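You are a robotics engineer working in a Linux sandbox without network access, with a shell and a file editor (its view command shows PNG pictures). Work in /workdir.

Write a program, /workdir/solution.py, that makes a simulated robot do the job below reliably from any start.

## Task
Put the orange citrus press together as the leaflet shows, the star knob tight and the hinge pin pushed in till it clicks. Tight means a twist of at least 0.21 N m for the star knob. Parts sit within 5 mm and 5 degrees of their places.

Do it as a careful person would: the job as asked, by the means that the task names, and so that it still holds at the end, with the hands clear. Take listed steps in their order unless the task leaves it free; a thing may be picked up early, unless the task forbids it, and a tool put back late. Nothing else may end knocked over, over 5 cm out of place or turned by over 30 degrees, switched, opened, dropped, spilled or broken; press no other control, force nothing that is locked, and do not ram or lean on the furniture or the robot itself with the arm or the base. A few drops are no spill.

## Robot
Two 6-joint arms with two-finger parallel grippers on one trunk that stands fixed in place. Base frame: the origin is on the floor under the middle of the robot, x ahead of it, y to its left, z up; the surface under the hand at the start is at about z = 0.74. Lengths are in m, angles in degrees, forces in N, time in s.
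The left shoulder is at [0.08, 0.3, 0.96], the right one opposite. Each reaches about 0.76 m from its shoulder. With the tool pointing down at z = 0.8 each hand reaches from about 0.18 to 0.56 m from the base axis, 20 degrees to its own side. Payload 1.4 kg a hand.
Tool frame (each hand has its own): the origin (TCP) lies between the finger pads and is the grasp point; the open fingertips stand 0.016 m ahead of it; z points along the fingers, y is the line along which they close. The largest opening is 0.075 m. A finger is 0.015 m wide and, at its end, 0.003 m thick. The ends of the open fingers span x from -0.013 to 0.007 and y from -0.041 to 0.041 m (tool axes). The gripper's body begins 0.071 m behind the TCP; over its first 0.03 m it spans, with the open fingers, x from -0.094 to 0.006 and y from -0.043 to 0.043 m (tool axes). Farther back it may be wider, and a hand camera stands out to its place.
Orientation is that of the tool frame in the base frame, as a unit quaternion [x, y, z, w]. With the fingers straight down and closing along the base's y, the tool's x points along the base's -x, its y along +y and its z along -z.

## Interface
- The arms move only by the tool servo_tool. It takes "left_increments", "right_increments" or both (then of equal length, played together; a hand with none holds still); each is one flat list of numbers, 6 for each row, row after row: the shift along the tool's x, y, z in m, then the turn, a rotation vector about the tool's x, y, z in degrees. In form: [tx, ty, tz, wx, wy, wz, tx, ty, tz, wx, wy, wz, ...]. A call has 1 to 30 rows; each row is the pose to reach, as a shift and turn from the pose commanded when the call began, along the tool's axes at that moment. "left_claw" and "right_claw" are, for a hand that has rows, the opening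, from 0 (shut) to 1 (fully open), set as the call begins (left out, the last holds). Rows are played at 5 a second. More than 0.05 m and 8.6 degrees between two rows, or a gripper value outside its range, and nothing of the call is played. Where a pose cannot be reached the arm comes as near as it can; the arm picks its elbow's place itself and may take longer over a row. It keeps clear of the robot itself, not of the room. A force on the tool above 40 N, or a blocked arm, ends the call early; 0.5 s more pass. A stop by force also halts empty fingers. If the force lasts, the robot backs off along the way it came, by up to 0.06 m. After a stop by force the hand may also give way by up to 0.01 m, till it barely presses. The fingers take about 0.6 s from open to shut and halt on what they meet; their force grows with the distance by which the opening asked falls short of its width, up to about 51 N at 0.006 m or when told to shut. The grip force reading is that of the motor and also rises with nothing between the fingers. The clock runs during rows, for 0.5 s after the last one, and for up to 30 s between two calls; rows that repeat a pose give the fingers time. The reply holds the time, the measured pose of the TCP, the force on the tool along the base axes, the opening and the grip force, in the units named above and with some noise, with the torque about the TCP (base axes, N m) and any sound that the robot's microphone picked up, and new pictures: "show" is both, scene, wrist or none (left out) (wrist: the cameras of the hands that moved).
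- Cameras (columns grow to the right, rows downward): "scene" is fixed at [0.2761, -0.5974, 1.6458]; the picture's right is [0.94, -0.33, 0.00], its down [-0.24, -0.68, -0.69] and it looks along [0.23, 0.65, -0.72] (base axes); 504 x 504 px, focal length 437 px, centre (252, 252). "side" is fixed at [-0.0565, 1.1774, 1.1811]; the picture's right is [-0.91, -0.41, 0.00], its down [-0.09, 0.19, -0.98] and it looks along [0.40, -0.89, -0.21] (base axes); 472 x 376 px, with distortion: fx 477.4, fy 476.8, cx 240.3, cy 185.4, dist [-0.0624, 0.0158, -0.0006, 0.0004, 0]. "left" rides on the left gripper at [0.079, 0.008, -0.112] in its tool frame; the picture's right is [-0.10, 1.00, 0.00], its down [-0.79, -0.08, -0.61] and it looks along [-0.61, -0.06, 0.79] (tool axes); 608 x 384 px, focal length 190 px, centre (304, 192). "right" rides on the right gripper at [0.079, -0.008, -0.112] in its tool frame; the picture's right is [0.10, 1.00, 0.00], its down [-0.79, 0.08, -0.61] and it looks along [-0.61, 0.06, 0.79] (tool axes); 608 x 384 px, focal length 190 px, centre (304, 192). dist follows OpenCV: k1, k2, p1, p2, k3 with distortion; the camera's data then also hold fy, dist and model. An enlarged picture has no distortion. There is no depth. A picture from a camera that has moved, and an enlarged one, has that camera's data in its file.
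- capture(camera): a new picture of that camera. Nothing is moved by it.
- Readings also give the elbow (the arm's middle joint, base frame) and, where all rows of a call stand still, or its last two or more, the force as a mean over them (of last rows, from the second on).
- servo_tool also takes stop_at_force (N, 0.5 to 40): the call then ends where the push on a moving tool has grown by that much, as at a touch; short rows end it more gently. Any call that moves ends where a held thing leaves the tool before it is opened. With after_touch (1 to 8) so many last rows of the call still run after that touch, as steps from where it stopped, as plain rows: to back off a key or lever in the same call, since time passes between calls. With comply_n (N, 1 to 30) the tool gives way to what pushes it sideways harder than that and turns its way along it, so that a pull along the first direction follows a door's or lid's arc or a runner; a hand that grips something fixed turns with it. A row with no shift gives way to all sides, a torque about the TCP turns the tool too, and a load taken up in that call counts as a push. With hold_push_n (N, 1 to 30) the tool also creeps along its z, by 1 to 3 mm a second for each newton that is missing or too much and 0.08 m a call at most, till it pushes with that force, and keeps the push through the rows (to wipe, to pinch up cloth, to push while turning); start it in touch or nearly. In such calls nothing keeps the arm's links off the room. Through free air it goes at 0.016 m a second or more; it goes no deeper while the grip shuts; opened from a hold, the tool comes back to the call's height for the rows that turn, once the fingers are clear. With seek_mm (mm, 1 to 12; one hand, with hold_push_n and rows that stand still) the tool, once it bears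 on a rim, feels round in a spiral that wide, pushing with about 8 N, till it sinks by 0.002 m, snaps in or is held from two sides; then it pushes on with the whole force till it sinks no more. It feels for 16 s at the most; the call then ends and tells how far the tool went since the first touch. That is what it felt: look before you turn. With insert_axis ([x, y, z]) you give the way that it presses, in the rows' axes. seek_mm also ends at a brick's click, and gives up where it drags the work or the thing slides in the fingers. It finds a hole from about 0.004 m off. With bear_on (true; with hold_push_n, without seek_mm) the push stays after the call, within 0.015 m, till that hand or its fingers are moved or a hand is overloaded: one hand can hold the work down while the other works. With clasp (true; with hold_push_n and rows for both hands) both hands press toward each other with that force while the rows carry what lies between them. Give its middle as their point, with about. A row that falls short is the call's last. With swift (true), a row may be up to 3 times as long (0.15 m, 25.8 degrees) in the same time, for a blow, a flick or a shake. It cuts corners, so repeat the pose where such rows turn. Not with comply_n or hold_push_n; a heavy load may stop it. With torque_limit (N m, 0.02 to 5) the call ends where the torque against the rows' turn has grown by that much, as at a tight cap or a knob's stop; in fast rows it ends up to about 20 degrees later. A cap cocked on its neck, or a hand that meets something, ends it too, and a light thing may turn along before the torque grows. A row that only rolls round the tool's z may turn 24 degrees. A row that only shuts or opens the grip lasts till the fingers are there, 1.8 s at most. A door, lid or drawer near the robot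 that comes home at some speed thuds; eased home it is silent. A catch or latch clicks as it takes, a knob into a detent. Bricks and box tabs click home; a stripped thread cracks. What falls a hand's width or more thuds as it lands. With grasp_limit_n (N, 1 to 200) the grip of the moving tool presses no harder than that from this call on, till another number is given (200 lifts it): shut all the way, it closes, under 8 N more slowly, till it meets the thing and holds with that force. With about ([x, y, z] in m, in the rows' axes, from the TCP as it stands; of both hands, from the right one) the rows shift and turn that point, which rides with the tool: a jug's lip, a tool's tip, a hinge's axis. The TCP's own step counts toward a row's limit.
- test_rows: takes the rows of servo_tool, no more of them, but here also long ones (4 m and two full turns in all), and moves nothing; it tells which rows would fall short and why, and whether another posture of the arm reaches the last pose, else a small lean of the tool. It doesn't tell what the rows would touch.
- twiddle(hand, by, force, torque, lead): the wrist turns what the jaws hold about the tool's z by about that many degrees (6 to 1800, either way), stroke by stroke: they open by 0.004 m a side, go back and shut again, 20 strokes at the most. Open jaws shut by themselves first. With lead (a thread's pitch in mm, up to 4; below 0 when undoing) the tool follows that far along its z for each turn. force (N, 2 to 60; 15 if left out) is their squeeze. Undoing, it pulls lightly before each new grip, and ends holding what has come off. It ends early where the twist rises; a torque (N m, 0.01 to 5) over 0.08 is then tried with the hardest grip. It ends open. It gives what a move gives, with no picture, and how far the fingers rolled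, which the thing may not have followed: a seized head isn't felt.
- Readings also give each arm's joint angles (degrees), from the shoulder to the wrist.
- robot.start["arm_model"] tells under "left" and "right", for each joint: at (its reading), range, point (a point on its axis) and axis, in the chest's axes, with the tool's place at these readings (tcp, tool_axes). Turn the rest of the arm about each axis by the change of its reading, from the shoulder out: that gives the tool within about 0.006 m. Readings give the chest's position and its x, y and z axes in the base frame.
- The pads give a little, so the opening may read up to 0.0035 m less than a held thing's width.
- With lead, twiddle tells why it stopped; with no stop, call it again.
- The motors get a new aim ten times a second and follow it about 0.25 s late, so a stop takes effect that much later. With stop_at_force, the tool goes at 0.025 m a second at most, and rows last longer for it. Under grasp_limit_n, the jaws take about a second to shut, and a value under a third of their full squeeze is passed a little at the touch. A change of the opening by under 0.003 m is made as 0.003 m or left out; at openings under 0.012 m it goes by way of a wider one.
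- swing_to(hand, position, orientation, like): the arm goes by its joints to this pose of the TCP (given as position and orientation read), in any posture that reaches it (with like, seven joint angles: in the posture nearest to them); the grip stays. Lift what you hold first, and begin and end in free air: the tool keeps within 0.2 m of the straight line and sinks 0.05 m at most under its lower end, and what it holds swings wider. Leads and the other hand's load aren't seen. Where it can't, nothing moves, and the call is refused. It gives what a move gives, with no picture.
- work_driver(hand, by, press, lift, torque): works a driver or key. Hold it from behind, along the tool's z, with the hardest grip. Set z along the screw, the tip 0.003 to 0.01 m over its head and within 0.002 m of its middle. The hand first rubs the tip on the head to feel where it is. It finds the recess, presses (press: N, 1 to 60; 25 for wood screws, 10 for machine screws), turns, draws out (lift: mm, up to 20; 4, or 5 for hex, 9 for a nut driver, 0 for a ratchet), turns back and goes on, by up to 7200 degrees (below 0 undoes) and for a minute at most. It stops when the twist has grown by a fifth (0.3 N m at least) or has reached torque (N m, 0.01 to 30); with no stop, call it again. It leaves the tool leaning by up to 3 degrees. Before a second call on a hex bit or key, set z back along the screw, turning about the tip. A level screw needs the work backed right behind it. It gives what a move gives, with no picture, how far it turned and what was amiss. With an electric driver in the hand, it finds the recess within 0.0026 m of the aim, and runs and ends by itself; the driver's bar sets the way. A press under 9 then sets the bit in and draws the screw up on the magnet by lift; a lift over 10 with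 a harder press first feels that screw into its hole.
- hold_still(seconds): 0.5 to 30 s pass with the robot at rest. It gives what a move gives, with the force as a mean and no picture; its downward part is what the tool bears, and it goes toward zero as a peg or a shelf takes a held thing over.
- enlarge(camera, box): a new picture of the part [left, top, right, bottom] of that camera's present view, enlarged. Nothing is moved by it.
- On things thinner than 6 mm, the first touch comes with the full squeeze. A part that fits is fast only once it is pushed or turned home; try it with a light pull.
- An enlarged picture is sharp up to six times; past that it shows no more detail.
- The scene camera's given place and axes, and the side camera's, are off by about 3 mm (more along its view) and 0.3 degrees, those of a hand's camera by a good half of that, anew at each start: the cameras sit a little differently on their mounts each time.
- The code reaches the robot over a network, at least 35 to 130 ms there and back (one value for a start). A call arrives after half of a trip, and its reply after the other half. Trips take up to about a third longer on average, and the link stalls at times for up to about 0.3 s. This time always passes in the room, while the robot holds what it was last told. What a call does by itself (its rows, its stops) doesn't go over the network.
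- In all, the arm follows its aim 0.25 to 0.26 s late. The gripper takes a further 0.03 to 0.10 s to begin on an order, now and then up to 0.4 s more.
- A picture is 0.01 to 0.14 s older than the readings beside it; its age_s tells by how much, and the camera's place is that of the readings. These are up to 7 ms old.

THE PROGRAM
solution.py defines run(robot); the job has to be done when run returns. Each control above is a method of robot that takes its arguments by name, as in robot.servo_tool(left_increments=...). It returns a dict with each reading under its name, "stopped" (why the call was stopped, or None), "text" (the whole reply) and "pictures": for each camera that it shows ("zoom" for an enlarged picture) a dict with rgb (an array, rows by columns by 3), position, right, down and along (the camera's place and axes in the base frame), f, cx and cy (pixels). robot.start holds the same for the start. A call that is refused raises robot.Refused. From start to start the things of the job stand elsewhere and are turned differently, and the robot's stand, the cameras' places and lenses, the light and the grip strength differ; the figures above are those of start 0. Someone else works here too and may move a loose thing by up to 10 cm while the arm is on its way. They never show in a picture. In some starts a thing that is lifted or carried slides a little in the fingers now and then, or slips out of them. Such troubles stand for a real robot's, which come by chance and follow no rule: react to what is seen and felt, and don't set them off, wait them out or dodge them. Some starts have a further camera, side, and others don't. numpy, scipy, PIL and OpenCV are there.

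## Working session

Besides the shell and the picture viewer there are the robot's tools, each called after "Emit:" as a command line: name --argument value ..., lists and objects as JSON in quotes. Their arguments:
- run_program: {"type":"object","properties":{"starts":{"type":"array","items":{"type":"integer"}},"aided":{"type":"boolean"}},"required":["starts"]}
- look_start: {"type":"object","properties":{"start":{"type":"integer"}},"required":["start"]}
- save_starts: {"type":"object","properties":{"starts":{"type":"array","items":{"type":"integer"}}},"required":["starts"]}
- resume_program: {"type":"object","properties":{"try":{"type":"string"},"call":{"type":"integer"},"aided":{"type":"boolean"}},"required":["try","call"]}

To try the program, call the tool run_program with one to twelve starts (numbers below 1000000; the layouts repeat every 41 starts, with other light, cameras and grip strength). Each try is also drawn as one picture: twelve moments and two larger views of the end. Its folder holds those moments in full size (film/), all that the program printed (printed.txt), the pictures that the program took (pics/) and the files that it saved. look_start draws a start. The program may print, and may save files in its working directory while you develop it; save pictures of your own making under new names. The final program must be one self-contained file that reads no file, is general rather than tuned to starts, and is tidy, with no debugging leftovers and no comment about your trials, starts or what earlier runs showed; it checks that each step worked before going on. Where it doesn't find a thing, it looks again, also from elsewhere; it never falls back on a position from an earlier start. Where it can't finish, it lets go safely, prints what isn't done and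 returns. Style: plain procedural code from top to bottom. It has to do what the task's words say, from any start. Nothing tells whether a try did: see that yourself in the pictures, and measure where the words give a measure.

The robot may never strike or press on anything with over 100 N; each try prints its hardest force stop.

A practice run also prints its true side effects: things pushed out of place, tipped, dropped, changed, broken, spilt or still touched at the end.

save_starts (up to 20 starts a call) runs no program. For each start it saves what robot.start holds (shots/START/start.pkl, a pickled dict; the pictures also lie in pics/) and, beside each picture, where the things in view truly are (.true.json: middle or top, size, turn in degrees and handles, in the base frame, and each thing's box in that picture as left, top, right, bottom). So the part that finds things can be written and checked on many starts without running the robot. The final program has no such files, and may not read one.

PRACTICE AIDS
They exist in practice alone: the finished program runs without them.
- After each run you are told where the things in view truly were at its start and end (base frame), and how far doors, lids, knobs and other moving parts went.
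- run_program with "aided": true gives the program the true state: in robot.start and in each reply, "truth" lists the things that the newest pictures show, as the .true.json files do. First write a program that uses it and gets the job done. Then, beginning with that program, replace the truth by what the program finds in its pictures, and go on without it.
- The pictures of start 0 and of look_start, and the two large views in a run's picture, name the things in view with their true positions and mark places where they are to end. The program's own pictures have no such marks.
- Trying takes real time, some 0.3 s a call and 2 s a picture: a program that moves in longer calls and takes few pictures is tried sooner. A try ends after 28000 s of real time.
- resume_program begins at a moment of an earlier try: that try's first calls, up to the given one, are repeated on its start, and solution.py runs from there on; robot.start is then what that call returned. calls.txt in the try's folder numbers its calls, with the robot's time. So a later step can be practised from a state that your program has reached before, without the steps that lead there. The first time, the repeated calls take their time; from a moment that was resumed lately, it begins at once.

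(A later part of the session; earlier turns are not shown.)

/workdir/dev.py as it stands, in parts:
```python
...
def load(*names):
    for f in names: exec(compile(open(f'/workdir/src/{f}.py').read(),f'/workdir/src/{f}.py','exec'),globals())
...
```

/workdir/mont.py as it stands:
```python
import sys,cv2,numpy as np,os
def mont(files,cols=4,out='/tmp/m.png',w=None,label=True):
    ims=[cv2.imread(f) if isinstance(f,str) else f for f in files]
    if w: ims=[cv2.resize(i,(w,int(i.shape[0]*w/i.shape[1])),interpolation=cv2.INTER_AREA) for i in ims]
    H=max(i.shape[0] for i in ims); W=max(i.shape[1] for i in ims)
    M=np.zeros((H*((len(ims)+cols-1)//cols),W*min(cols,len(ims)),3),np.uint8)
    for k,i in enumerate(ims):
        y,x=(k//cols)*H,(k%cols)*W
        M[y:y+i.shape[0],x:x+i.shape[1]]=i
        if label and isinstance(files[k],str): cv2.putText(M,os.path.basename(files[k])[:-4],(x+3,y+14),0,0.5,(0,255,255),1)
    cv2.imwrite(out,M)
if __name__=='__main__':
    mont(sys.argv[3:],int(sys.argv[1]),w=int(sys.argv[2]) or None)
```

```bash
cd /workdir && cat src/e_world.py src/f_look.py src/i_move.py
```

```text
# ---------------------------------------------------------------- what is believed, and how firmly
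# One Kalman filter holds the arms' joint errors, what else sets each hand off its reading, the cameras' mounts
# and the parts. Each pose is kept in the frame of what carries it: the room (None), a hand or the stand.

HANDS = ('left', 'right')
UNKNOWNS = [hand + what for hand in HANDS for what in (' joints', '', ' camera')] + ['scene camera', 'board', *PARTS]
SLOT = {name: slice(6 * k, 6 * k + 6) for k, name in enumerate(UNKNOWNS)}
world = {}


class Trouble(Exception):
    """Something went otherwise than planned; the step is to be begun again."""


def spread(metres, degrees):
    return np.diag(np.concatenate([np.broadcast_to(metres, 3), np.radians(np.broadcast_to(degrees, 3))]) ** 2)


def in_axes_of(T, covariance):
    R = np.kron(np.eye(2), T[:3, :3])
    return R.T @ covariance @ R


FLEX = spread(0.0014, 0.3)


def believe(name, value, covariance, on=None):
    P = world['P']
    P[SLOT[name]], P[:, SLOT[name]] = 0, 0
    P[SLOT[name], SLOT[name]] = covariance
    world['value'][name], world['on'][name] = value, on


def doubt(name, covariance):
    world['P'][SLOT[name], SLOT[name]] += covariance


def forget(name):
    world['value'].pop(name, None)
    world['on'].pop(name, None)


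def known(name):
    return name in world['value'] and (world['on'][name] != 'stand' or known('stand'))


def loose_parts():
    return [name for name in PARTS[1:] if known(name) and world['on'][name] is None]


def where(name, value=None):
    """The pose of a hand, camera or part in the base frame."""
    value = value or world['value']
    if name is None:
        return np.eye(4)
    if name in HANDS:
        return arm_pose(name, world['joints'][name] + np.degrees(value[name + ' joints'])) @ value[name]
    return where(world['on'][name], value) @ value[name]


def bearers(name):
    if name is None:
        return []
    return [name, name + ' joints'] if name in HANDS else [name] + bearers(world['on'][name])


def changed(name, value, x):
    return value + x if name.endswith('joints') else nudge(value, x)


def relation(frame, name):
    """The pose of a thing in a frame, and how it changes with each unknown."""
    T = inv(where(frame)) @ where(name)
    H = np.zeros((6, len(world['P'])))
    for key in set(bearers(frame)) ^ set(bearers(name)):
        for k, x in enumerate(1e-4 * np.eye(6)):
            value = {**world['value'], key: changed(key, world['value'][key], x)}
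            H[:, SLOT[key].start + k] = offset_of(T, inv(where(frame, value)) @ where(name, value)) / 1e-4
    return T, H


def absorb(H, S, offset, information):
    """Takes in that a relation, expected with covariance S, turned out to lie at this offset."""
    gain = np.linalg.solve(S, H @ world['P']).T
    x = gain @ offset
    P = world['P'] - gain @ (S - np.linalg.inv(np.linalg.inv(S) + information)) @ gain.T
    world['P'] = (P + P.T) / 2
    for name, value in world['value'].items():
        world['value'][name] = changed(name, value, x[SLOT[name]])


def insist(name, point, height, within):
    """Takes in that a point of a part is at this height."""
    T, H = relation(None, name)
    S = H @ world['P'] @ H.T
    g = np.concatenate([T[2, :3], np.cross(point, T[2, :3])])
    absorb(H, S, S @ g * (height - apply(T, point)[2]) / (g @ S @ g + within ** 2), np.outer(g, g) / within ** 2)


def relabel(name, turned):
    """Describes a part by another of the poses that look the same."""
    R = np.kron(np.eye(2), turned[:3, :3])
    world['value'][name] = world['value'][name] @ turned
    world['P'][SLOT[name]] = R.T @ world['P'][SLOT[name]]
    world['P'][:, SLOT[name]] = world['P'][:, SLOT[name]] @ R


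def note_reading(hand, reading):
    """Takes in where a hand reads. The farther its arm went, the less is known of its flex."""
    q = arm_joints(hand, reading)[0]
    went = np.linalg.norm(q - world['joints'].get(hand, q))
    world['reading'][hand], world['joints'][hand] = reading, q
    if went > 0.3:
        kept = np.exp(-went / 150)
        world['value'][hand] = blend(np.eye(4), world['value'][hand], kept)
        world['P'][SLOT[hand]] *= kept
        world['P'][:, SLOT[hand]] *= kept
        doubt(hand, (1 - kept ** 2) * FLEX)


def note(reply):
    world['reply'] = reply
    for hand in HANDS:
        note_reading(hand, pose(Rotation.from_quat(reply[hand + '_orientation']).as_matrix(), reply[hand + '_position']))
    return reply


def reading_for(hand, T):
    """The reading at which the hand truly is at T."""
    q = arm_joints(hand, T @ inv(world['value'][hand]))[0]
    return arm_pose(hand, q - np.degrees(world['value'][hand + ' joints']))


def opening(hand):
    return world['reply'][hand + '_gripper_width']


def place_of(name):
    """Where a part belongs now, in the base frame."""
    return where(MATE[name]) @ inv(PLACE[MATE[name]]) @ PLACE[name]


def way_out(name):
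    return -where('head')[:3, 1] if name == 'pin' else where('stand')[:3, 2]


def held_by(hand):
    return next((name for name in PARTS if world['on'].get(name) == hand), None)


def begin(robot):
    world.clear()
    world.update(robot=robot, P=np.zeros((6 * len(UNKNOWNS),) * 2), value={}, on={}, reading={}, joints={}, lens={},
                 aim={}, heard=0, fast=set(), drags=0, troubles=0, troubled=False, tried=[], far=AREA[1, 0])
    note(robot.start)
    world['aim'].update(world['reading'])
    for camera in ('scene',) + HANDS:
        view = as_view(robot.start['pictures'][camera])
        world['lens'][camera] = {key: view[key] for key in ('f', 'centre', 'size')}
        if camera == 'scene':
            believe('scene camera', view['camera'], spread((0.002, 0.002, 0.005), 0.25))
        else:
            believe(camera + ' joints', np.zeros(6), np.eye(6) * np.radians(1.3) ** 2)
            believe(camera, np.eye(4), FLEX)
            world['lens'][camera]['mount'] = mount = inv(world['reading'][camera]) @ view['camera']
            believe(camera + ' camera', mount, spread(0.0011, 0.13), camera)


# ---------------------------------------------------------------- looking at things

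def photograph(camera, points, margin=0.01):
    """An enlarged picture that takes in these points of the base frame, or None if they are out of view."""
    lens = world['lens'][camera]
    P = apply(inv(where(camera + ' camera')), points)
    P = P[P[:, 2] > 0.03]
    if not len(P):
        return None
    uv, pad = project(lens, P), margin * lens['f'] / P[:, 2:]
    low, high = np.maximum((uv - pad).min(0), 0), np.minimum((uv + pad).max(0), lens['size'])
    if (high - low < 4).any():
        return None
    half = lens['size'] * np.clip(((high - low) / lens['size']).max(), 1 / 6, 1) / 2
    middle = np.clip((low + high) / 2, half, lens['size'] - half)
    box = [int(round(v)) for v in (*(middle - half), *(middle + half))]
    return enlarged(camera, box)


def enlarged(camera, box):
    view = as_view(world['robot'].enlarge(camera=camera, box=box)['pictures']['zoom'])
    view['frame'] = camera + ' camera'
    if camera in HANDS:
        note_reading(camera, view['camera'] @ inv(world['lens'][camera]['mount']))
    return view


def arm_links(hand, q):
    """Points along the arm's links, from the shoulder to the gripper's motor, for one or many postures."""
    az, a2, a3, pitch = np.radians([q[..., 0], q[..., 1], q[..., 1] + q[..., 2] - ELBOW_BEND, q[..., 1:4].sum(-1)])
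    flat = np.stack([np.cos(az), np.sin(az), 0 * az], -1)
    points = [SHOULDER[hand] + SHOULDER_OUT * flat]
    for length, a, n in ((UPPER_ARM, a2, 4), (FOREARM, a3, 6), (WRIST_LINK, pitch, 2)):
        for _ in range(n):
            points.append(points[-1] + length / n * (np.sin(a)[..., None] * flat + np.cos(a)[..., None] * UP))
    return np.stack(points, -2)


def arm_bodies(hand):
    """An arm as meshes with their poses, for what it hides."""
    links = arm_links(hand, world['joints'][hand])[[0, 4, 10, 12]]
    solids = []
    for a, b in zip(links, links[1:]):
        along = Rotation.align_vectors([b - a], [UP])[0].as_matrix()
        length = 1000 * np.linalg.norm(b - a)
        solids.append(lathe([(48, -30), (48, length + 30)], HIDING, place=pose(along, a), n=6))
    return [(gripper_mesh(opening(hand)), where(hand)), (mesh(*solids), np.eye(4))]


def in_front(view, name):
    """The bodies that may hide a part or lie behind it, with their poses in the camera's frame."""
    to_camera = inv(where(view['frame']))
    bodies = [(MESH[other], where(other)) for other in PARTS if other != name and known(other)]
    for hand in HANDS:
        bodies += arm_bodies(hand)[:1 if view['frame'].startswith(hand) else 2]
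    own = project(view, apply(to_camera @ where(name), MESH[name]['V']))
    low, high = np.maximum(own.min(0) - 20, 0), np.minimum(own.max(0) + 20, view['size'])
    near = []
    for m, T in bodies:
        uv = project(view, apply(to_camera @ T, m['V']))
        if (uv.max(0) > low).all() and (uv.min(0) < high).all():
            near.append((m, to_camera @ T))
    return near


def colour_match(view, m, T, others):
    """The share of a mesh's visible surface that has its colour in the picture."""
    shape = template(view, m, T, others, patches=60)
    if shape is None:
        return 0.0
    patch = shape['first'] >= 24
    u, v = np.clip(project(view, apply(T, shape['points'][patch])), 0, view['size'] - 1).astype(int).T
    if 'colours' not in view:
        view['colours'] = np.array(colour_maps(view['layers']))
    return view['colours'][shape['first'][patch] - 24, v, u].mean()


def best_fit(view, name, slack=0.0):
    """The best of several fits of a part that may have shifted by the covariance slack.

    Its score is the share of its edges that the picture bears out; its evidence also counts how much of it is
    seen and how far it is from where it was expected."""
    m, others = MESH[name], in_front(view, name)
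    T0, H = relation(view['frame'], name)
    S = H @ world['P'] @ H.T + in_axes_of(T0, spread((0.00015, 0.00015, 0.003 * abs(T0[2, 3])), 0.15)) + slack
    size = np.sqrt(np.diag(S)[:3].max() + np.diag(S)[3:].max() * np.ptp(m['V']) ** 2 / 16)
    starts = [(T0, np.clip(2.5 * size, 0.002, 0.008))]
    if size > 0.0012:
        starts += [(T, min(2 * size, 0.004)) for T in likely_starts(view, m, T0, S, others, 3 if size < 0.004 else 6)]
    fits = []
    for start, reach in starts:
        T, information, score, length = fit_edges(view, m, T0, S, others, reach, start, 250)
        d = offset_of(T0, T)
        fits.append(dict(T=T, H=H, S=S, offset=d, information=information, score=score, length=length,
                         surprise=0.5 * d @ np.linalg.solve(S, d), slack=slack))
    weight = min(np.median([f['length'] for f in fits]), 0.6) / 0.004
    for f in fits:
        f['evidence'] = min(weight, f['length'] / 0.003) * (f['score'] - 0.15) - f['surprise']
    best = max(fits, key=lambda f: f['evidence'])
    best['colour'] = colour_match(view, m, best['T'], others)
    return best


def convincing(fit):
    return fit['score'] > 0.3 and fit['evidence'] > 4 and fit['colour'] > 0.55


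def learn(name, fit):
    doubt(name, fit['slack'])
    absorb(fit['H'], fit['S'], fit['offset'], fit['information'])


def measure(view, name, unless=None):
    """Fits a part to a picture and learns from it. With unless, the part may have shifted by that covariance."""
    if view is None or not known(name):
        return False
    fit = best_fit(view, name)
    if unless is not None:
        loose = best_fit(view, name, unless)
        if convincing(loose) and (not convincing(fit) or loose['evidence'] > fit['evidence'] + 4):
            fit = loose
    if convincing(fit):
        learn(name, fit)
    return convincing(fit)


def corners(name):
    return apply(where(name), MESH[name]['shell'])


# ---------------------------------------------------------------- moving

PARKED = {'left': np.array([125.0, -10, 110, 75, 0, 0]), 'right': np.array([-125.0, -10, 110, 75, 0, 0])}


def servo(hand, readings, width=None, onward=False, **options):
    """One call: the hand goes through these readings, counted from where it reads now.

    With onward they count from where it was last sent instead, so that a push or a load is not made up for."""
    steps = inv(world['aim' if onward else 'reading'][hand]) @ np.array(readings)
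    options[hand + '_increments'] = [float(v) for D in steps for v in (*D[:3, 3], *rotvec(D))]
    if width is not None:
        options[hand + '_claw'] = float(np.clip(width / 0.075, 0, 1))
    reply = note(world['robot'].servo_tool(**options))
    world['aim'][hand] = world['reading'][hand] if reply['stopped'] else readings[-1]
    world['heard'] += any(sound in reply.get('heard', '') for sound in ('click', 'snap'))
    return reply


def follow(hand, path, pace=1.0, width=None, onward=False, **options):
    """Goes through a list of true poses, easing in and out. At pace 1 a row is 35 mm or 7 degrees at most.

    Tells whether it got to the end without a stop."""
    path = [world['aim' if onward else 'reading'][hand]] + [reading_for(hand, T) for T in path]
    along = np.cumsum([0] + [max(np.array(gap(A, B)) / (0.035, 7)) / pace + 1e-9 for A, B in zip(path, path[1:])])
    count = int(np.ceil(along[-1] + min(2, along[-1])))
    marks = np.cumsum(np.minimum(1, np.minimum(np.arange(1, count + 1), np.arange(count, 0, -1)) / 2.5))
    marks = np.interp(marks / marks[-1] * along[-1], along, np.arange(len(path)))
    rows = [blend(path[k], path[k + 1], s - k) for s in marks for k in [min(int(s), len(path) - 2)]]
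    for k, some in enumerate(np.array_split(rows, int(max(len(rows) / 30.01, along[-1] * pace / 25)) + 1)):
        if servo(hand, some, width, onward or k > 0, **options)['stopped']:
            return False
    return True


def glide(hand, T, pace=0.4, width=None, **options):
    return follow(hand, [blend(where(hand), T, s) for s in (0.25, 0.5, 0.75, 1)], pace, width, **options)


def settle(hand, T, within=0.0008, times=4):
    """Corrects the hand's pose, since the soft joints come to rest a little off."""
    for _ in range(times):
        distance, angle = gap(where(hand), T)
        if distance < within and angle < 800 * within:
            break
        glide(hand, blend(where(hand), T, 1 if distance > 0.003 else 0.75), 0.3)


def relax(hand):
    """Sends the hand to where it is, so that it stops pushing."""
    follow(hand, [where(hand)], 0.2, onward=True)


def grip(hand, width, force=200):
    for _ in range(2):
        servo(hand, [world['aim'][hand]] * 3, width, onward=True, grasp_limit_n=force)
        if width == 0 or abs(opening(hand) - width) < 0.004:
            break
    return opening(hand)


def load_of(hand):
    name = held_by(hand)
    return None if name is None else apply(world['value'][name], MESH[name]['shell'])


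def find_path(hand, goal, width):
    """Tool poses to the goal, straight in the joints or by way of higher postures, that keep clear of everything."""
    tree, load = obstacles(), load_of(hand)
    start, end = arm_joints(hand, np.array([where(hand), goal]))[0]
    at_ends = gaps(hand, np.array([where(hand), goal]), width, tree, load, passing=True) - 0.002
    dice = np.random.default_rng(0)
    ways = [[start, end]]
    for size in np.repeat(np.geomspace(4, 45, 12), 30):
        vias = []
        for s in ([dice.uniform(0, 1)], [dice.uniform(0, 0.25), dice.uniform(0.75, 1)])[dice.integers(2)]:
            q = start + s * (end - start) + size * dice.normal(size=6) * (0.4, 0.3, 0.3, 0.5, 0.3, 0.3)
            q += size * dice.uniform(0, 1) * np.array([0, -1, 0, 1, 0, 0])
            vias.append(np.clip(q, JOINT_LOW + (4, 40, 20, 4, 4, 4), JOINT_HIGH - (4, 4, 25, 4, 4, 4)))
        ways.append([start, *vias, end])
    best, best_lack = None, np.inf
    for way in ways:
        q = np.vstack([np.linspace(a, b, int(np.abs((b - a) * (1, 1, 1, 0.6, 0.6, 0.5)).max() / 2) + 2)[1:]
                       for a, b in zip(way, way[1:])])
        tools = np.array([arm_pose(hand, x) for x in q])
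        went = np.cumsum(np.linalg.norm(np.diff(tools[:, :3, 3], axis=0, prepend=where(hand)[None, :3, 3]), axis=1))
        wanted = np.minimum(0.02, np.minimum(at_ends[0] + 0.15 * went, at_ends[1] + 0.15 * (went[-1] - went)))
        for some in (slice(None, None, 5), slice(None)):
            lack = (wanted[some] - gaps(hand, tools[some], width, tree, load, passing=True)).max()
            if lack >= best_lack:
                break
        else:
            best, best_lack = tools, lack
            if lack <= 0:
                break
    return best if best_lack < 0.008 else None


def travel(hand, goal, width=None):
    """Brings the hand to a pose through free air."""
    path = find_path(hand, goal, max(opening(hand), width or 0))
    if path is None:
        raise Trouble('there is no clear way for the ' + hand + ' arm')
    if not follow(hand, path, 0.8 if held_by(hand) else 1.0, width):
        raise Trouble('the ' + hand + ' arm was stopped on its way')


def rise(hand, by):
    """Goes up by that much, or as far as the arm reaches."""
    poses = moved([where(hand)] * 9, np.linspace(0, by, 9)[:, None] * UP)
    spare = room(hand, poses)
    glide(hand, poses[np.cumprod(spare > min(spare[0], 1.0) - 1).sum() - 1])


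def is_parked(hand):
    return abs(world['joints'][hand][0] - PARKED[hand][0]) < 10


def park(hand):
    """Swings an idle arm out of the other's way and out of the scene camera's view."""
    if not is_parked(hand):
        travel(hand, arm_pose(hand, PARKED[hand]))


def other(hand):
    return HANDS[1 - HANDS.index(hand)]
```

```bash
cd /workdir && cat src/g_search.py; cat tplan.py; cat fake.py; cat mkres.py; cat brief.sh
```

```text
# ---------------------------------------------------------------- searching

PLAN_PIXEL = 0.0014
AREA = np.array([(0.15, -0.52), (0.76, 0.46)])
TEMPLATES = {}


def plan_view(views, area):
    """Pictures from one camera, joined and redrawn as if it looked straight down on the table."""
    eye = where(views[0]['frame'])
    size = np.ceil((area[1] - area[0])[::-1] / PLAN_PIXEL).astype(int)
    plan = dict(camera=pose(np.array([[0, -1, 0], [-1, 0, 0], [0, 0, -1.0]]), eye[:3, 3]), size=size,
                f=(eye[2, 3] - BOARD_TOP) / PLAN_PIXEL, centre=(area[1] - eye[:2, 3])[::-1] / PLAN_PIXEL)
    u, v = np.meshgrid(np.arange(size[0]), np.arange(size[1]))
    P = apply(inv(eye), np.stack([area[1, 0] - PLAN_PIXEL * v, area[1, 1] - PLAN_PIXEL * u, BOARD_TOP + 0 * u], -1))
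    total, weight = np.zeros((*u.shape, 3), np.float32), np.zeros(u.shape, np.float32)
    for view in views:
        uv = project(view, P).astype(np.float32)
        inside = np.clip(np.minimum(uv, view['size'] - 1 - uv).min(-1), 0, 15) * (P[..., 2] > 0.02)
        blur = max(0.3, 0.3 * PLAN_PIXEL * view['f'] / np.median(P[..., 2].clip(0.1)))
        total += inside[..., None] * cv2.remap(cv2.GaussianBlur(view['rgb'], (0, 0), blur), uv, None, cv2.INTER_CUBIC)
        weight += inside
    plan['seen'] = weight > 0
    rgb = total / np.maximum(weight, 1e-3)[..., None]
    rgb[~plan['seen']] = np.median(rgb[plan['seen']], 0) if plan['seen'].any() else 0
    plan.update(rgb=rgb, layers=layers_of(rgb, 0.6), area=area)
    plan['lens'], plan['maps'] = resampled(plan, 1, 150)
    return plan


def template_from(name, rest, azimuth, elevation):
    """The template of a part that lies in a given way, for a direction of view."""
    key = name, rest, round(azimuth / 15) % 24, round(elevation / 12)
    if key not in TEMPLATES:
        eye = turn('z', 15 * key[2]) @ turn('y', -90 - 12 * key[3]) @ shift(0, 0, -0.7)
        m = MESH.get(name + ' base', MESH[name])
        TEMPLATES[key] = template(dict(f=1000, centre=np.zeros(2)), m, inv(eye) @ rest_pose(name, rest), clip=False)
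    return TEMPLATES[key]


def candidates(plan, name, rests, count):
    """The poses on the table at which a part's templates match a plan view best."""
    eye, to_camera = plan['camera'][:3, 3], inv(plan['camera'])
    tile = min(0.14 * (eye[2] - TABLE), 0.11)
    radius = np.ptp(MESH[name]['V'], axis=0)[:2].max() / 2
    colour = dict(knob=BLACK, pin=BLACK, funnel=STEEL, cone=STEEL, board=GREY).get(name, ORANGE)
    hint = cv2.blur(plan['maps'][24 + colour, 150:-150, 150:-150] * plan['seen'], (6, 6)) > 170
    near_hint = cv2.distanceTransform(np.uint8(~hint), cv2.DIST_L2, 3) * PLAN_PIXEL
    found = []
    for rest in rests:
        lie = rest_pose(name, rest)
        height = min(apply(lie, MESH[name]['V'])[:, 2].max(), 0.07) / 2 * (name != 'stand')
        period = 360 / len(SYMMETRY[name]) if rest in ((0, 0), (180, 0)) and name != 'pin' else 360
        period = 180 if name == 'board' else period
        yaws = np.arange(0, period, 15 if name == 'funnel' else 4 if name == 'cone' and period < 360 else 0.36 / radius)
        yaws -= 90 * (name == 'board')
        level = TABLE if name in ('stand', 'board') else BOARD_TOP
        turned = np.array([turn('z', yaw) @ lie for yaw in yaws])
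        for x in np.arange(plan['area'][0, 0] + tile / 2, plan['area'][1, 0], tile):
            for y in np.arange(plan['area'][0, 1] + tile / 2, plan['area'][1, 1], tile):
                u, v = np.clip(project(plan, apply(to_camera, [x, y, level + height])), 0, plan['size'] - 1).astype(int)
                sight = eye - (x, y, level)
                elevation = np.degrees(np.arcsin(unit(sight)[2]))
                if near_hint[v, u] > 0.7 * (tile + radius) or elevation < 22:
                    continue
                azimuth = np.degrees(np.arctan2(sight[1], sight[0]))
                shapes = [template_from(name, rest, azimuth - yaw, elevation) for yaw in yaws]
                poses = moved(turned, (x, y, level))
                pixel = PLAN_PIXEL * (eye[2] - level - height) / (eye[2] - BOARD_TOP)
                scores, steps = match(plan['lens'], plan['maps'], shapes, to_camera @ poses, tile / 2 / pixel, 2)
                for _ in range(2):
                    k, v, u = np.unravel_index(scores.argmax(), scores.shape)
                    found.append((scores[k, v, u] - 0.02 * (rest != (0, 0)), moved(poses[k], -pixel * np.array([steps[v], steps[u], 0]))))
                    scores[k, max(v - 3, 0):v + 4, max(u - 3, 0):u + 4] = 0
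    found.sort(key=lambda f: -f[0])
    best = []
    for score, T in found:
        if len(best) == count:
            break
        if name not in ('stand', 'board') and not over_board(middle_of(name, T)):
            T = moved(T, (TABLE - BOARD_TOP) * (T[:3, 3] - eye) / (T[2, 3] - eye[2]))
        alike = [np.linalg.norm(middle_of(name, T) - middle_of(name, B)) < 0.012
                 and min(gap(T @ turned, B)[1] for turned in SYMMETRY[name]) < 18 for B in best]
        if not any(alike) and not overlaps(name, T):
            best.append(T)
    return best


def overlaps(name, T):
    """Whether a part at T would take up the room of another one."""
    if name == 'board':
        return False
    near = obstacles(name).query(apply(T, MESH[name]['shell']), distance_upper_bound=0.005)[0]
    return np.isfinite(near).mean() > 0.12


def resting(name, T, metres=0.004, degrees=5):
    """How surely a part is at T, given that it lies there."""
    if name in ('stand', 'board'):
        return in_axes_of(T, spread((metres, metres, 0.0005), (0.15, 0.15, degrees / 2)))
    feet = apply(T, MESH[name]['shell'])
    on_board = over_board(feet[feet[:, 2] < feet[:, 2].min() + 0.012], -0.005)
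    level = known('board') and on_board.all() and (tilt_of(T) < 4 or tilt_of(T) > 176)
    tip = 6 if not level else 1.5
    rolled = spread(0, (0, 0, 12 * (name == 'knob')))
    return rolled + in_axes_of(T, spread((metres, metres, 0.0015 if level else 0.004), (tip, tip, degrees)))


def close_up(camera, name, views):
    """An enlarged picture of where a part is believed to be: one of these views if it will do, else a new one."""
    for view in views:
        uv = project(view, apply(inv(where(view['frame'])), corners(name)))
        if (uv > 10).all() and (uv < view['size'] - 10).all():
            return view
    view = photograph(camera, corners(name), 0.025)
    views += [view] if view else []
    return view


def find(camera, plan, name, rests, least):
    """Looks closely at the places in a plan view where a part may be, and takes the best if it is convincing."""
    views, best = [], None
    for T in candidates(plan, name, rests, 7):
        if best and best['worth'] > least + 0.15 and np.linalg.norm(middle_of(name, T) - middle_of(name, best['guess'])) > 0.06:
            continue
        believe(name, T, resting(name, T))
        view = close_up(camera, name, views)
        fit = best_fit(view, name) if view else None
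        if fit and convincing(fit):
            whole = outline(view, MESH[name], fit['T'], clip=False)
            seen = min(1.0, 1.5 * fit['length'] / (whole['length'] @ whole['weight']))
            fit.update(guess=T, worth=seen * fit['score'] * fit['colour'] - 0.004 * fit['surprise'])
            best = fit if best is None or fit['worth'] > best['worth'] else best
    forget(name)
    if best and best['worth'] > least:
        believe(name, best['guess'], resting(name, best['guess']))
        learn(name, best)
        if name not in ('stand', 'board'):
            rest_on_floor(name)
    return known(name)


def rest_on_floor(name):
    P = apply(where(name), SURFACE[name])
    floor = np.where(over_board(P, -0.003), BOARD_TOP, TABLE)
    k = (P[:, 2] - floor).argmin()
    insist(name, SURFACE[name][k], floor[k], 0.002)


def middle_of(name, T):
    return apply(T, (MESH[name]['V'].min(0) + MESH[name]['V'].max(0)) / 2)
from dev import *
import dev
load('e_world','f_look','h_plan'); from dev import *
Tr=pickle.load(open('truth.pkl','rb'))
class R: pass
def setup(s):
    r=R(); r.start=pickle.load(open(f'shots/{s}/start.pkl','rb')); begin(r)
    for n in PARTS:
        T=true_pose(n,Tr[s][TN[n]])
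        fl=BOARD_TOP if n!='stand' else TABLE
        c=Tr[s][TN[n]]['centre']
        believe(n,shift(c[0],c[1],fl)@turn('z',yaw_of(T))@rest_pose(n,(0,0)),spread(.001,1))
    b=[t for k,t in Tr[s].items() if 'size' in t and abs(max(t['size'])-.36)<.01]
    if not b: return False
    y=wrap(b[0]['yaw'],90)
    believe('board',shift(*b[0]['centre'][:2],TABLE)@turn('z',y),spread(.001,1)); return True
def lean(g): return int(round(np.degrees(np.arccos(-g['T'][2,2]))))
if __name__=='__main__':
  for n in PARTS: g=grasps_of(n); print(n,len(g),sum(x['fits'] for x in g))
  for s in map(int,sys.argv[1:]):
    if not setup(s): continue
    out=[]; t=time.time()
    for k in range(4):
        c=choose_stand_carry()
        if c is None: out.append('stand NONE'); break
        out.append(f"st({yaw_of(where('stand')):.0f}>{yaw_of(c[1]):.0f} l{lean(c[0])} {world['cost']:.1f})")
        world['value']['stand']=c[1]
        if abs(yaw_of(c[1]))<1: break
    out.append(str(where('stand')[:2,3]))
    for n in PARTS[1:]:
        for k in range(4):
            c=choose_carry(n)
            if c is None: out.append(n+' NONE'); break
            out.append(f"{n}({c[0][0]} l{lean(c[1])} {world['cost']:.1f})")
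            if c[2] is None: break
            world['value'][n]=c[2]
        believe(n,PLACE[n],spread(.001,1),'stand')
    print(s,' '.join(out),'%.0fs'%(time.time()-t),flush=True)
"""Kinematic stub: catches Python errors in the flow. usage: fake.py START"""
import sys,os,pickle,numpy as np,json
from scipy.spatial.transform import Rotation
os.makedirs('/tmp/fk',exist_ok=True); os.chdir('/tmp/fk'); os.system('rm -f /tmp/fk/*')
G={'__name__':'sol'}; exec(compile(open('/workdir/solution.py').read(),'solution.py','exec'),G)
pose,inv,from_rotvec,gap=G['pose'],G['inv'],G['from_rotvec'],G['gap']
s=int(sys.argv[1])
class Robot:
    class Refused(Exception): pass
    def __init__(r):
        r.start=pickle.load(open(f'/workdir/shots/{s}/start.pkl','rb'))
        r.start['truth']=list(pickle.load(open('/workdir/truth.pkl','rb'))[s].values())
        r.T={h:pose(Rotation.from_quat(r.start[h+'_orientation']).as_matrix(),r.start[h+'_position']) for h in('left','right')}
        r.w=dict(left=.075,right=.075); r.t=0
        r.cam={c:pose(np.array([p['right'],p['down'],p['along']]).T,p['position']) for c,p in r.start['pictures'].items()}
        r.mount={h:inv(r.T[h])@r.cam[h] for h in r.T}
    def reply(r):
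        d=dict(stopped=None,text='click',heard='snap',time_s=r.t)
        for h in r.T: d.update({h+'_position':r.T[h][:3,3].tolist(),h+'_orientation':Rotation.from_matrix(r.T[h][:3,:3]).as_quat().tolist(),h+'_gripper_width':r.w[h],h+'_wrist_force':[0,0,0],h+'_ft_torque':[0,0,.95],h+'_gripper_force':0})
        return d
    def servo_tool(r,**k):
        for h in r.T:
            if h+'_increments' in k:
                rows=np.array(k[h+'_increments']).reshape(-1,6); assert 1<=len(rows)<=30; prev=np.eye(4)
                for x in rows:
                    D=pose(from_rotvec(x[3:]),x[:3]); d,a=gap(prev,D); assert d<=.05*(1+2*k.get('swift',0)) and a<=8.6*(1+2*k.get('swift',0)),(d,a); prev=D
                r.T[h]=r.T[h]@prev; r.t+=.2*len(rows)+.5
                if h+'_claw' in k: r.w[h]=k[h+'_claw']*.075 or Robot.W
        return dict(r.reply(),stopped='twist' if 'torque_limit' in k and not k['swift'] else None)
    def hold_still(r,**k): return r.reply()
    def twiddle(r,**k): return dict(r.reply(),stopped='twist',**{'fingers rolled':5})
    def enlarge(r,camera,box):
        p=dict(r.start['pictures'][camera]); C=r.cam[camera] if camera=='scene' else r.T[camera]@r.mount[camera]
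        z=p['rgb'].shape[1]/(box[2]-box[0])
        p.update(position=C[:3,3],right=C[:3,0],down=C[:3,1],along=C[:3,2],f=p['f']*z,cx=(p['cx']-box[0])*z,cy=(p['cy']-box[1])*z)
        return dict(pictures=dict(zoom=p))
TRUE=pickle.load(open('/workdir/truth.pkl','rb'))[s]
def bf(view,name,slack=0.):
    T,H=G['relation'](view['frame'],name)
    return dict(T=T,H=H,S=H@G['world']['P']@H.T+np.eye(6)*1e-8+slack,offset=np.zeros(6),information=np.eye(6)*1e5,score=.8,length=.3,surprise=0,slack=slack,evidence=30,colour=1)
G['_best_fit']=bf
_take=G['take']
def take(h,n,g): Robot.W=g['width']; return _take(h,n,g)
G['take']=take
_find=G['find']
def find(camera,plan,n,rests,least):
    if n=='knob': _find(camera,plan,n,rests,least)
    t=TRUE.get(G['TN'][n],dict(centre=[.45,-.09,0],yaw=0)); c=t['centre']
    T=G['shift'](c[0],c[1],.74 if n in('stand','board') else .749)@G['turn']('z',G['wrap'](t['yaw'],90) if n=='board' else t['yaw']+90*(n=='pin'))@G['rest_pose'](n,(0,0))
    G['believe'](n,T,G['lying'](n,T)); return True
G['find']=find
G['holds_fast']=lambda h: True
G['run'](Robot())
os.system('tail -%s log.txt'%(sys.argv[2] if len(sys.argv)>2 else 3))
"""mkres.py RUNDIR CALL -> src/y_state.py (state at that next_step). Without CALL lists the calls."""
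import sys,pickle,base64,zlib
f=open('runs/%s/steps.pkl'%sys.argv[1],'rb'); S=[]
try:
    while True: S.append(pickle.load(f))
except EOFError: pass
if len(sys.argv)<3: print([(c,[n[0] for n,o in s['on'].items() if o=='stand']) for c,s in S]); sys.exit()
if not [x for x in S if x[0]==int(sys.argv[2])]:
    f=open('runs/%s/fits.pkl'%sys.argv[1],'rb'); S=[]
    try:
        while True: e=pickle.load(f); S.append((e[1]['id'],e[4]))
    except EOFError: pass
c,s=[x for x in S if x[0]==int(sys.argv[2])][0]
open('src/y_state.py','w').write('''
import base64, zlib
def begin(robot):
    world.update({}, **pickle.loads(zlib.decompress(base64.b64decode(%r))))
    world['robot'] = _Spy(robot); DBG['calls'] = %d
_rise = rise
def rise(hand, by):
    DBG['rises'] = DBG.get('rises', 0) + 1
    if DBG['rises'] > 2: _rise(hand, by)
'''%(base64.b64encode(zlib.compress(pickle.dumps(s))).decode(),c))
#!/bin/bash
# brief.sh RUNNO : one paragraph a start
for d in /workdir/runs/$1_*; do echo "== $(basename $d)"; grep -v '^  ' $d/log.txt | grep -v '^next_step\|^line_up\|^find\|^bring' | sed 's/(left /(l /;s/(right /(r /;s/ \.//g' | tr '\n' ' ' | cut -c1-${2:-1500}; echo; done
```

```bash
cd /workdir && cat dev.py; cat tsearch3.py; ls runs | tail -30; ls shots | wc -l
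```

```text
import sys,os,json,pickle,glob,time
sys.path.insert(0,'/workdir')
from mont import mont
def load(*names):
    for f in names: exec(compile(open(f'/workdir/src/{f}.py').read(),f'/workdir/src/{f}.py','exec'),globals())
load('a_base','b_mesh','c_fit','c_match','d_parts')
np.set_printoptions(precision=3,suppress=True,linewidth=200)
TN=dict(ring='ring arm',head='fork head',lever='press lever',pin='hinge pin',knob='star knob',cone='reamer cone',funnel='juice funnel',stand='citrus press stand')
def true_pose(n,t):
    m=MESH[n]; lo=m['V'].min(0); lo[2]=0 if n in('stand','cone') else lo[2]; c=(m['V'].max(0)+lo)/2
    return pose(rot('z',t['yaw']+(90 if n=='pin' else 0)),t['centre'])@shift(*-c)
def dots(img,view,m,T,others=(),M=None,count=300,col=None):
    s=outline(view,m,T,others,count)
    if s is None: return img
    uv=project(view,apply(T,s['points']))
    if M is not None: uv=uv@M[:,:2].T+M[:,2]
    for (u,v),r,b in zip(uv,s['red'],s['bright']):
        cv2.circle(img,(int(round(u*16)),int(round(v*16))),10,col or ((0,255,0) if r else (255,255,0) if b else (255,0,255)),-1,cv2.LINE_AA,4)
    return img
def show(view,m,T,others=(),out=330):
    uv=project(view,apply(T,m['V'])); c=(uv.max(0)+uv.min(0))/2; h=(uv.max(0)-uv.min(0)).max()/2*1.1
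    M=np.array([[out/2/h,0,out/2-c[0]*out/2/h],[0,out/2/h,out/2-c[1]*out/2/h]])
    return dots(cv2.warpAffine(view['rgb'][...,::-1],M,(out,out),flags=cv2.INTER_CUBIC),view,m,T,others,M)
def load_pic(path):
    j=json.load(open(path[:-4]+'.json')); j['rgb']=cv2.imread(path)[...,::-1].copy(); return j
def cov(p,a): return np.diag(np.concatenate([np.broadcast_to(p,3),np.radians(np.broadcast_to(a,3))])**2)
def rpose(r,h): return pose(Rotation.from_quat(r[h+'_orientation']).as_matrix(),r[h+'_position'])
from tsearch2 import *
import dev
ims=[]
_bf=dev.best_fit
for s in map(int,sys.argv[1:]):
    V,tr=setup(s); plan=plan_view([V['area'],V['board']],AREA); out=[]
    def photo(camera,pts,m):
        best=None
        for k in ('area','board','stand','lever','ring','funnel','cone','head','pin','knob'):
            if k not in V: continue
            v=V[k]; uv=project(v,apply(inv(v['camera']),pts))
            if ((uv>0)&(uv<v['size'])).all(1).mean()>.97 and (best is None or v['f']>best['f']): best=v
        return best or V['area']
    dev.photograph=photo
    for n in ('board','stand','ring','lever','head','funnel','cone','pin','knob'):
        fits=[]
        def bf(view,name,slack=0.): f=_bf(view,name,slack); f['view']=view; f['c']=apply(where(view['frame'])@f['T'],cen(name)); fits.append(f); return f
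        dev.best_fit=bf
        t=time.time(); ok=find('scene',plan,n,RESTS[n],.3); tt=tr.get(TN[n])
        if not tt: continue
        e=1000*np.linalg.norm(apply(where(n),cen(n))-tt['centre']) if ok else -1
        W=lambda f:f.get('worth',0)
        good=[f for f in fits if np.linalg.norm(f['c']-tt['centre'])<.017]; bad=[f for f in fits if np.linalg.norm(f['c']-tt['centre'])>.05]
        g=max(good,key=W) if good else None
        out.append(f"{n}:{e:.0f}"+(' %.2f'%W(g) if g else ' NOGOOD')+(' b%.2f'%max(map(W,bad)) if bad and max(map(W,bad))>.2 else '')+f" {time.time()-t:.0f}s")
        if (e<0 or e>16 or not g or W(g)<.37 or n=='lever' and W(g)<.5) and fits:
            f=max(fits,key=W); ims.append(show(f['view'],MESH[n],f['T'],out=400))
    print(s,' | '.join(out),flush=True)
if ims: mont(ims[:12],4,w=400)
011_start31
011_start34
011_start35
011_start8
012_start14
012_start22
012_start6
012_start8
013_start10
013_start11
013_start14
013_start21
013_start22
013_start3
013_start36
013_start6
014_start8
015_start10
015_start12
015_start14
015_start2
015_start22
015_start3
015_start6
015_start8
016_start8
017_start8
018_start8
019_start8
020_start8
40
```

```bash
cd /workdir && ./brief.sh 015 900; python3 - <<'E'
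import pickle
T=pickle.load(open('truth.pkl','rb'))
print(T[3])
E
```

```text
== 015_start10
survey(ring) #2 move_stand() #26 take(l stand lean30 w20) #26 move_stand() #53 take(l stand lean20 w20) #53 move_stand() #77 take(l stand lean20 w20) #77 move_stand() #109 take(l stand lean10 w20) #109 take(l ring lean4 w14) #158 TROUBLE the ring arm is not where it was recover() #160 survey(ring) #162 take(l ring lean30 w33) #168 put_down(l ring) #181 take(l ring lean4 w14) #190 slide_in(l ring) #214 leave(l ring 0) #218 take(r funnel lean45 w5) #222 slide_in(r funnel) #254 wiggle_in(r funnel 0.022 0.011 0.002) #268 leave(r funnel 0) #272 take(l cone lean35 w49) #276 slide_in(l cone) #302 leave(l cone 0) #306 take(l head lean0 w33) #310 slide_in(l head) #330 leave(l head) #334 take(l knob lean0 w29) #338 screw_down(left) #356 take(l lever lean50 w11) #383 put_down(l lever) #395 take(l lever lean20 w11) #404 slide_in(l lever) #439 wiggle_in(l lever 0.023 0.012 0.0015) #439 TROUBLE the st

== 015_start12
survey(ring) #2 move_stand() #18 take(l stand lean0 w20) #18 take(l ring lean4 w14) #53 slide_in(l ring) #83 leave(l ring 0) #87 take(r funnel lean55 w5) #91 slide_in(r funnel) #115 wiggle_in(r funnel 0.022 0.011 0.002) #136 leave(r funnel 0) #140 take(l cone lean40 w49) #144 slide_in(l cone) #164 leave(l cone 0) #168 take(l head lean10 w33) #172 put_down(l head) #180 take(l head lean30 w33) #188 slide_in(l head) #216 leave(l head 0) #220 TROUBLE no hand can take the star knob and bring it on recover() #224 TROUBLE no hand can take the star knob and bring it on recover() #226 TROUBLE no hand can take the star knob and bring it on recover() #228 TROUBLE no hand can take the star knob and bring it on recover() #230 TROUBLE no hand can take the star knob and bring it on recover() #232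 TROUBLE no hand can take the star knob and bring it on recover() #234 END calls 237 real 660s cpu 93s fitte

== 015_start14
survey(ring) #2 move_stand() #20 take(l stand lean10 w20) #20 move_stand() #56 take(l stand lean0 w20) #56 take(l ring lean4 w14) #87 slide_in(l ring) #107 leave(l ring 0) #111 take(r funnel lean40 w5) #115 slide_in(r funnel) #141 wiggle_in(r funnel 0.022 0.011 0.002) #161 leave(r funnel 0) #165 take(l cone lean30 w49) #169 slide_in(l cone) #188 leave(l cone 0) #192 take(l head lean0 w33) #196 slide_in(l head) #212 leave(l head) #216 take(l knob lean0 w29) #220 TROUBLE the star knob is not where it was recover() #234 survey(knob) #236 take(l knob lean0 w29) #241 TROUBLE the star knob is not where it was recover() #256 survey(knob) #258 take(l knob lean0 w29) #263 screw_down(left) #283 take(l lever lean20 w11) #339 slide_in(l lever) #363 wiggle_in(l lever 0.023 0.012 0.0015) #363 wiggle_in(l lever 0.023 0.012 0.002) #373 leave(l lever) #377 take(r pin lean10 w22) #381 put_down(r pin) #392

== 015_start2
survey(ring) #2 move_stand() #21 take(l stand lean10 w20) #21 move_stand() #55 take(l stand lean0 w20) #55 take(r ring lean15 w33) #90 put_down(r ring) #104 take(l ring lean4 w14) #113 slide_in(l ring) #138 leave(l ring 0) #142 take(r funnel lean65 w5) #146 slide_in(r funnel) #185 leave(r funnel 0) #189 take(l cone lean25 w49) #193 slide_in(l cone) #215 leave(l cone 0) #219 take(l head lean0 w33) #223 slide_in(l head) #246 leave(l head) #250 take(r knob lean15 w32) #254 put_down(r knob) #265 take(l knob lean0 w29) #273 screw_down(left) #295 TROUBLE the star knob is not where it was recover() #298 survey(knob) #300 TROUBLE no hand can take the star knob and bring it on recover() #315 TROUBLE no hand can take the star knob and bring it on recover() #315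 TROUBLE no hand can take the star knob and bring it on recover() #315 TROUBLE no hand can take the star knob and bring it on recover() #31

== 015_start22
survey(ring) #2 move_stand() #20 take(l stand lean30 w20) #20 move_stand() #63 take(l stand lean0 w20) #63 take(l ring lean4 w14) #97 slide_in(l ring) #120 leave(l ring 0) #124 take(r funnel lean50 w5) #128 slide_in(r funnel) #157 leave(r funnel 0) #161 take(l cone lean40 w49) #165 slide_in(l cone) #187 leave(l cone 0) #191 take(l head lean10 w33) #195 put_down(l head) #204 take(l head lean20 w33) #213 slide_in(l head) #242 leave(l head) #246 take(r knob lean0 w29) #250 put_down(r knob) #262 take(l knob lean0 w29) #271 screw_down(left) #291 TROUBLE the star knob does not screw down recover() #357 take(l knob lean0 w29) #359 screw_down(left) #364 take(r lever lean45 w21) #377 put_down(r lever) #390 take(l lever lean20 w11) #399 slide_in(l lever) #434 wiggle_in(l lever 0.023 0.012 0.0015) #434 leave(l lever 0) #438 take(l pin lean0 w22) #442 put_down(l pin) #453 take(l pin lean10 w22) #462

== 015_start3
survey(ring) #2 move_stand() #21 take(l stand lean20 w20) #21 TROUBLE no hand can take the ring arm and bring it on recover() #51 TROUBLE no hand can take the ring arm and bring it on recover() #53 TROUBLE no hand can take the ring arm and bring it on recover() #55 TROUBLE no hand can take the ring arm and bring it on recover() #57 TROUBLE no hand can take the ring arm and bring it on recover() #59 TROUBLE no hand can take the ring arm and bring it on recover() #61 END calls 64 real 194s cpu 48s fitted [] 

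== 015_start6
survey(ring) #2 move_stand() #19 take(l stand lean30 w20) #19 TROUBLE the stand is not where it was recover() #21 survey(ring) #23 move_stand() #29 take(l stand lean20 w20) #29 move_stand() #73 take(l stand lean0 w20) #73 take(l ring lean4 w14) #105 slide_in(l ring) #124 leave(l ring) #128 take(r funnel lean55 w5) #132 slide_in(r funnel) #162 wiggle_in(r funnel 0.022 0.011 0.002) #179 wiggle_in(r funnel 0.022 0.011 0.003) #199 wiggle_in(r funnel 0.022 0.011 0.002) #215 TROUBLE the funnel does not go in recover() #234 put_aside(r funnel) #237 put_down(r funnel) #237 take(l funnel lean25 w5) #245 slide_in(l funnel) #272 leave(l funnel 0) #276 take(l cone lean40 w49) #280 slide_in(l cone) #294 leave(l cone 0) #298 take(l head lean10 w33) #302 put_down(l head) #310 take(l head lean20 w33) #318 slide_in(l head) #339 leave(l head) #343 take(l knob lean0 w29) #347 screw_down(left) #368 TROUBLE 

== 015_start8
survey(ring) #2 move_stand() #25 take(l stand lean10 w20) #25 take(l ring lean4 w14) #49 TROUBLE the ring arm is not where it was recover() #51 survey(ring) #53 take(l ring lean4 w14) #59 slide_in(l ring) #87 leave(l ring 0) #91 take(l funnel lean45 w5) #95 slide_in(l funnel) #120 wiggle_in(l funnel 0.022 0.011 0.002) #136 leave(l funnel 0) #140 take(l cone lean30 w49) #144 slide_in(l cone) #166 leave(l cone 0) #170 take(l head lean0 w33) #174 slide_in(l head) #192 leave(l head) #196 take(l knob lean0 w29) #200 screw_down(left) #217 TROUBLE the star knob is not where it was recover() #220 survey(knob) #222 TROUBLE no hand can take the star knob and bring it on recover() #237 TROUBLE no hand can take the star knob and bring it on recover() #237 TROUBLE no hand can take the star knob and bring it on recover() #237 TROUBLE no hand can take the star knob and bring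 it on recover() #237 END ca

{'citrus press stand': {'name': 'citrus press stand', 'centre': [0.462, 0.109, 0.85], 'size': [0.182, 0.116, 0.22], 'yaw': 40.0, 'tilt': 0, 'foot_top_z': [0.74, 0.96], 'box': [286, 161, 356, 270]}, 'ring arm': {'name': 'ring arm', 'centre': [0.495, -0.119, 0.767], 'size': [0.151, 0.098, 0.036], 'yaw': -90.0, 'tilt': 0, 'foot_top_z': [0.749, 0.785], 'box': [203, 198, 265, 225]}, 'juice funnel': {'name': 'juice funnel', 'centre': [0.647, -0.316, 0.774], 'size': [0.094, 0.094, 0.05], 'yaw': 83.0, 'tilt': 0, 'foot_top_z': [0.749, 0.799], 'box': [163, 250, 191, 275]}, 'reamer cone': {'name': 'reamer cone', 'centre': [0.464, -0.33, 0.769], 'size': [0.086, 0.086, 0.041], 'yaw': -17.0, 'tilt': 0, 'foot_top_z': [0.749, 0.79], 'box': [129, 196, 168, 222]}, 'fork head': {'name': 'fork head', 'centre': [0.4, -0.057, 0.767], 'size': [0.057, 0.036, 0.033], 'yaw': -90.0, 'tilt': 90, 'foot_top_z': [0.749, 0.785], 'box': [231, 172, 263, 194]}, 'press lever': {'name': 'press lever', 'centre': [0.61, -0.134, 0.786], 'size': [0.201, 0.075, 0.073], 'yaw': -90.0, 'tilt': 0, 'foot_top_z': [0.749, 0.822], 'box': [260, 234, 274, 263]}, 'star knob': {'name': 'star knob', 'centre': [0.454, -0.236, 0.76], 'size': [0.032, 0.028, 0.023], 'yaw': -32.0, 'tilt': 0, 'foot_top_z': [0.749, 0.772], 'box': [172, 200, 188, 214]}, 'hinge pin': {'name': 'hinge pin', 'centre': [0.395, -0.145, 0.759], 'size': [0.022, 0.02, 0.058], 'yaw': -90.0, 'tilt': 90, 'foot_top_z': [0.749, 0.769], 'box': [197, 169, 214, 194]}, 'dried pineapple packet': {'name': 'dried pineapple packet', 'centre': [0.4, 0.255, 0.753], 'size': [0.036, 0.074, 0.026], 'yaw': -82.0, 'tilt': 0, 'foot_top_z': [0.74, 0.766], 'box': [383, 148, 406, 187]}, 'parts board': {'name': 'parts board', 'centre': [0.51, -0.19, 0.744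], 'size': [0.36, 0.3, 0.009], 'yaw': -90.0, 'tilt': 0, 'foot_top_z': [0.74, 0.749], 'box': [105, 160, 287, 252]}, 'filler cap': {'name': 'filler cap', 'centre': [0.38, 0.34, 0.749], 'size': [0.036, 0.036, 0.018], 'yaw': -90.0, 'tilt': 0, 'foot_top_z': [0.74, 0.758], 'box': [426, 145, 450, 165]}, 'candied ginger tin': {'name': 'candied ginger tin', 'centre': [0.51, 0.258, 0.753], 'size': [0.044, 0.044, 0.026], 'yaw': -105.0, 'tilt': 0, 'foot_top_z': [0.74, 0.766]}, 'chard marker': {'name': 'chard marker', 'centre': [0.465, 0.375, 0.775], 'size': [0.024, 0.003, 0.046], 'yaw': -90.0, 'tilt': 0, 'foot_top_z': [0.752, 0.798], 'box': [439, 190, 459, 202]}, 'level float': {'name': 'level float', 'centre': [0.375, 0.415, 0.781], 'size': [0.025, 0.025, 0.082], 'yaw': -90.0, 'tilt': 0, 'foot_top_z': [0.74, 0.822], 'box': [468, 143, 510, 170]}, 'vent cap': {'name': 'vent cap', 'centre': [0.52, -0.425, 0.75], 'size': [0.038, 0.038, 0.02], 'yaw': -90.0, 'tilt': 0, 'foot_top_z': [0.74, 0.76], 'box': [118, 219, 139, 234]}, 'kale marker': {'name': 'kale marker', 'centre': [0.515, 0.375, 0.775], 'size': [0.024, 0.003, 0.046], 'yaw': -90.0, 'tilt': 0, 'foot_top_z': [0.752, 0.798], 'box': [432, 207, 450, 219]}}
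```

```bash
cd /workdir && cat tsearch2.py | head -30; ls runs | head -60 | tr '\n' ' '
```

```text
from dev import *
load('e_world','f_look','g_search','h_plan'); from dev import *
Tr=pickle.load(open('truth.pkl','rb')); TN['board']='parts board'
class R: pass
def cen(n):
    V=MESH[n]['V']; lo=V.min(0)
    if n in('stand','cone'): lo[2]=0
    return (V.max(0)+lo)/2
def setup(s):
    D=pickle.load(open(f'runs/011_start{s}/data.pkl','rb')); r=R(); r.start=D['start']; begin(r)
    world['joints'].update(D['joints'])
    V={k:dict(v,layers=layers_of(v['rgb'])) for k,v in D['pics'].items() if k!='native'}
    tr={**Tr[s],**{t['name']:t for t in D['start']['truth']},**D['truth']}
    return V,tr
if __name__=='__main__':
  ims=[]
  for s in map(int,sys.argv[1:]):
    V,tr=setup(s); views=[V['area'],V['board']]
    plan=plan_view(views,AREA); out=[]
    for n in ('board','stand','ring','lever','head','funnel','cone','pin','knob'):
        t=time.time(); C=candidates(plan,n,RESTS[n][:3 if n=='knob' else 2],8)
        tt=tr.get(TN[n])
        if not tt: continue
        e=[1000*np.linalg.norm(apply(T,cen(n))-tt['centre']) for T in C]
        k=next((k for k,x in enumerate(e) if x<18),None)
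        out.append(f"{n}:{k}/{min(e):.0f}({time.time()-t:.0f})")
        if k is not None: believe(n,C[k],resting(n,C[k]))
        if n in V and (k is None or n=='lever' and s in (2,16,34)):
            T=C[int(np.argmin(e))]; ims.append(dots(V[n]['rgb'][...,::-1].copy(),V[n],MESH[n],inv(V[n]['camera'])@T))
    print(s,' '.join(out),flush=True)
003_start0 004_start4 005_start14 006_start1 006_start12 006_start31 006_start7 007_start4 007_start45 007_start86 008_start4 009_start1 009_start14 009_start6 009_start8 010_start1 010_start6 010_start8 011_start0 011_start12 011_start16 011_start2 011_start20 011_start23 011_start3 011_start30 011_start31 011_start34 011_start35 011_start8 012_start14 012_start22 012_start6 012_start8 013_start10 013_start11 013_start14 013_start21 013_start22 013_start3 013_start36 013_start6 014_start8 015_start10 015_start12 015_start14 015_start2 015_start22 015_start3 015_start6 015_start8 016_start8 017_start8 018_start8 019_start8 020_start8 
```

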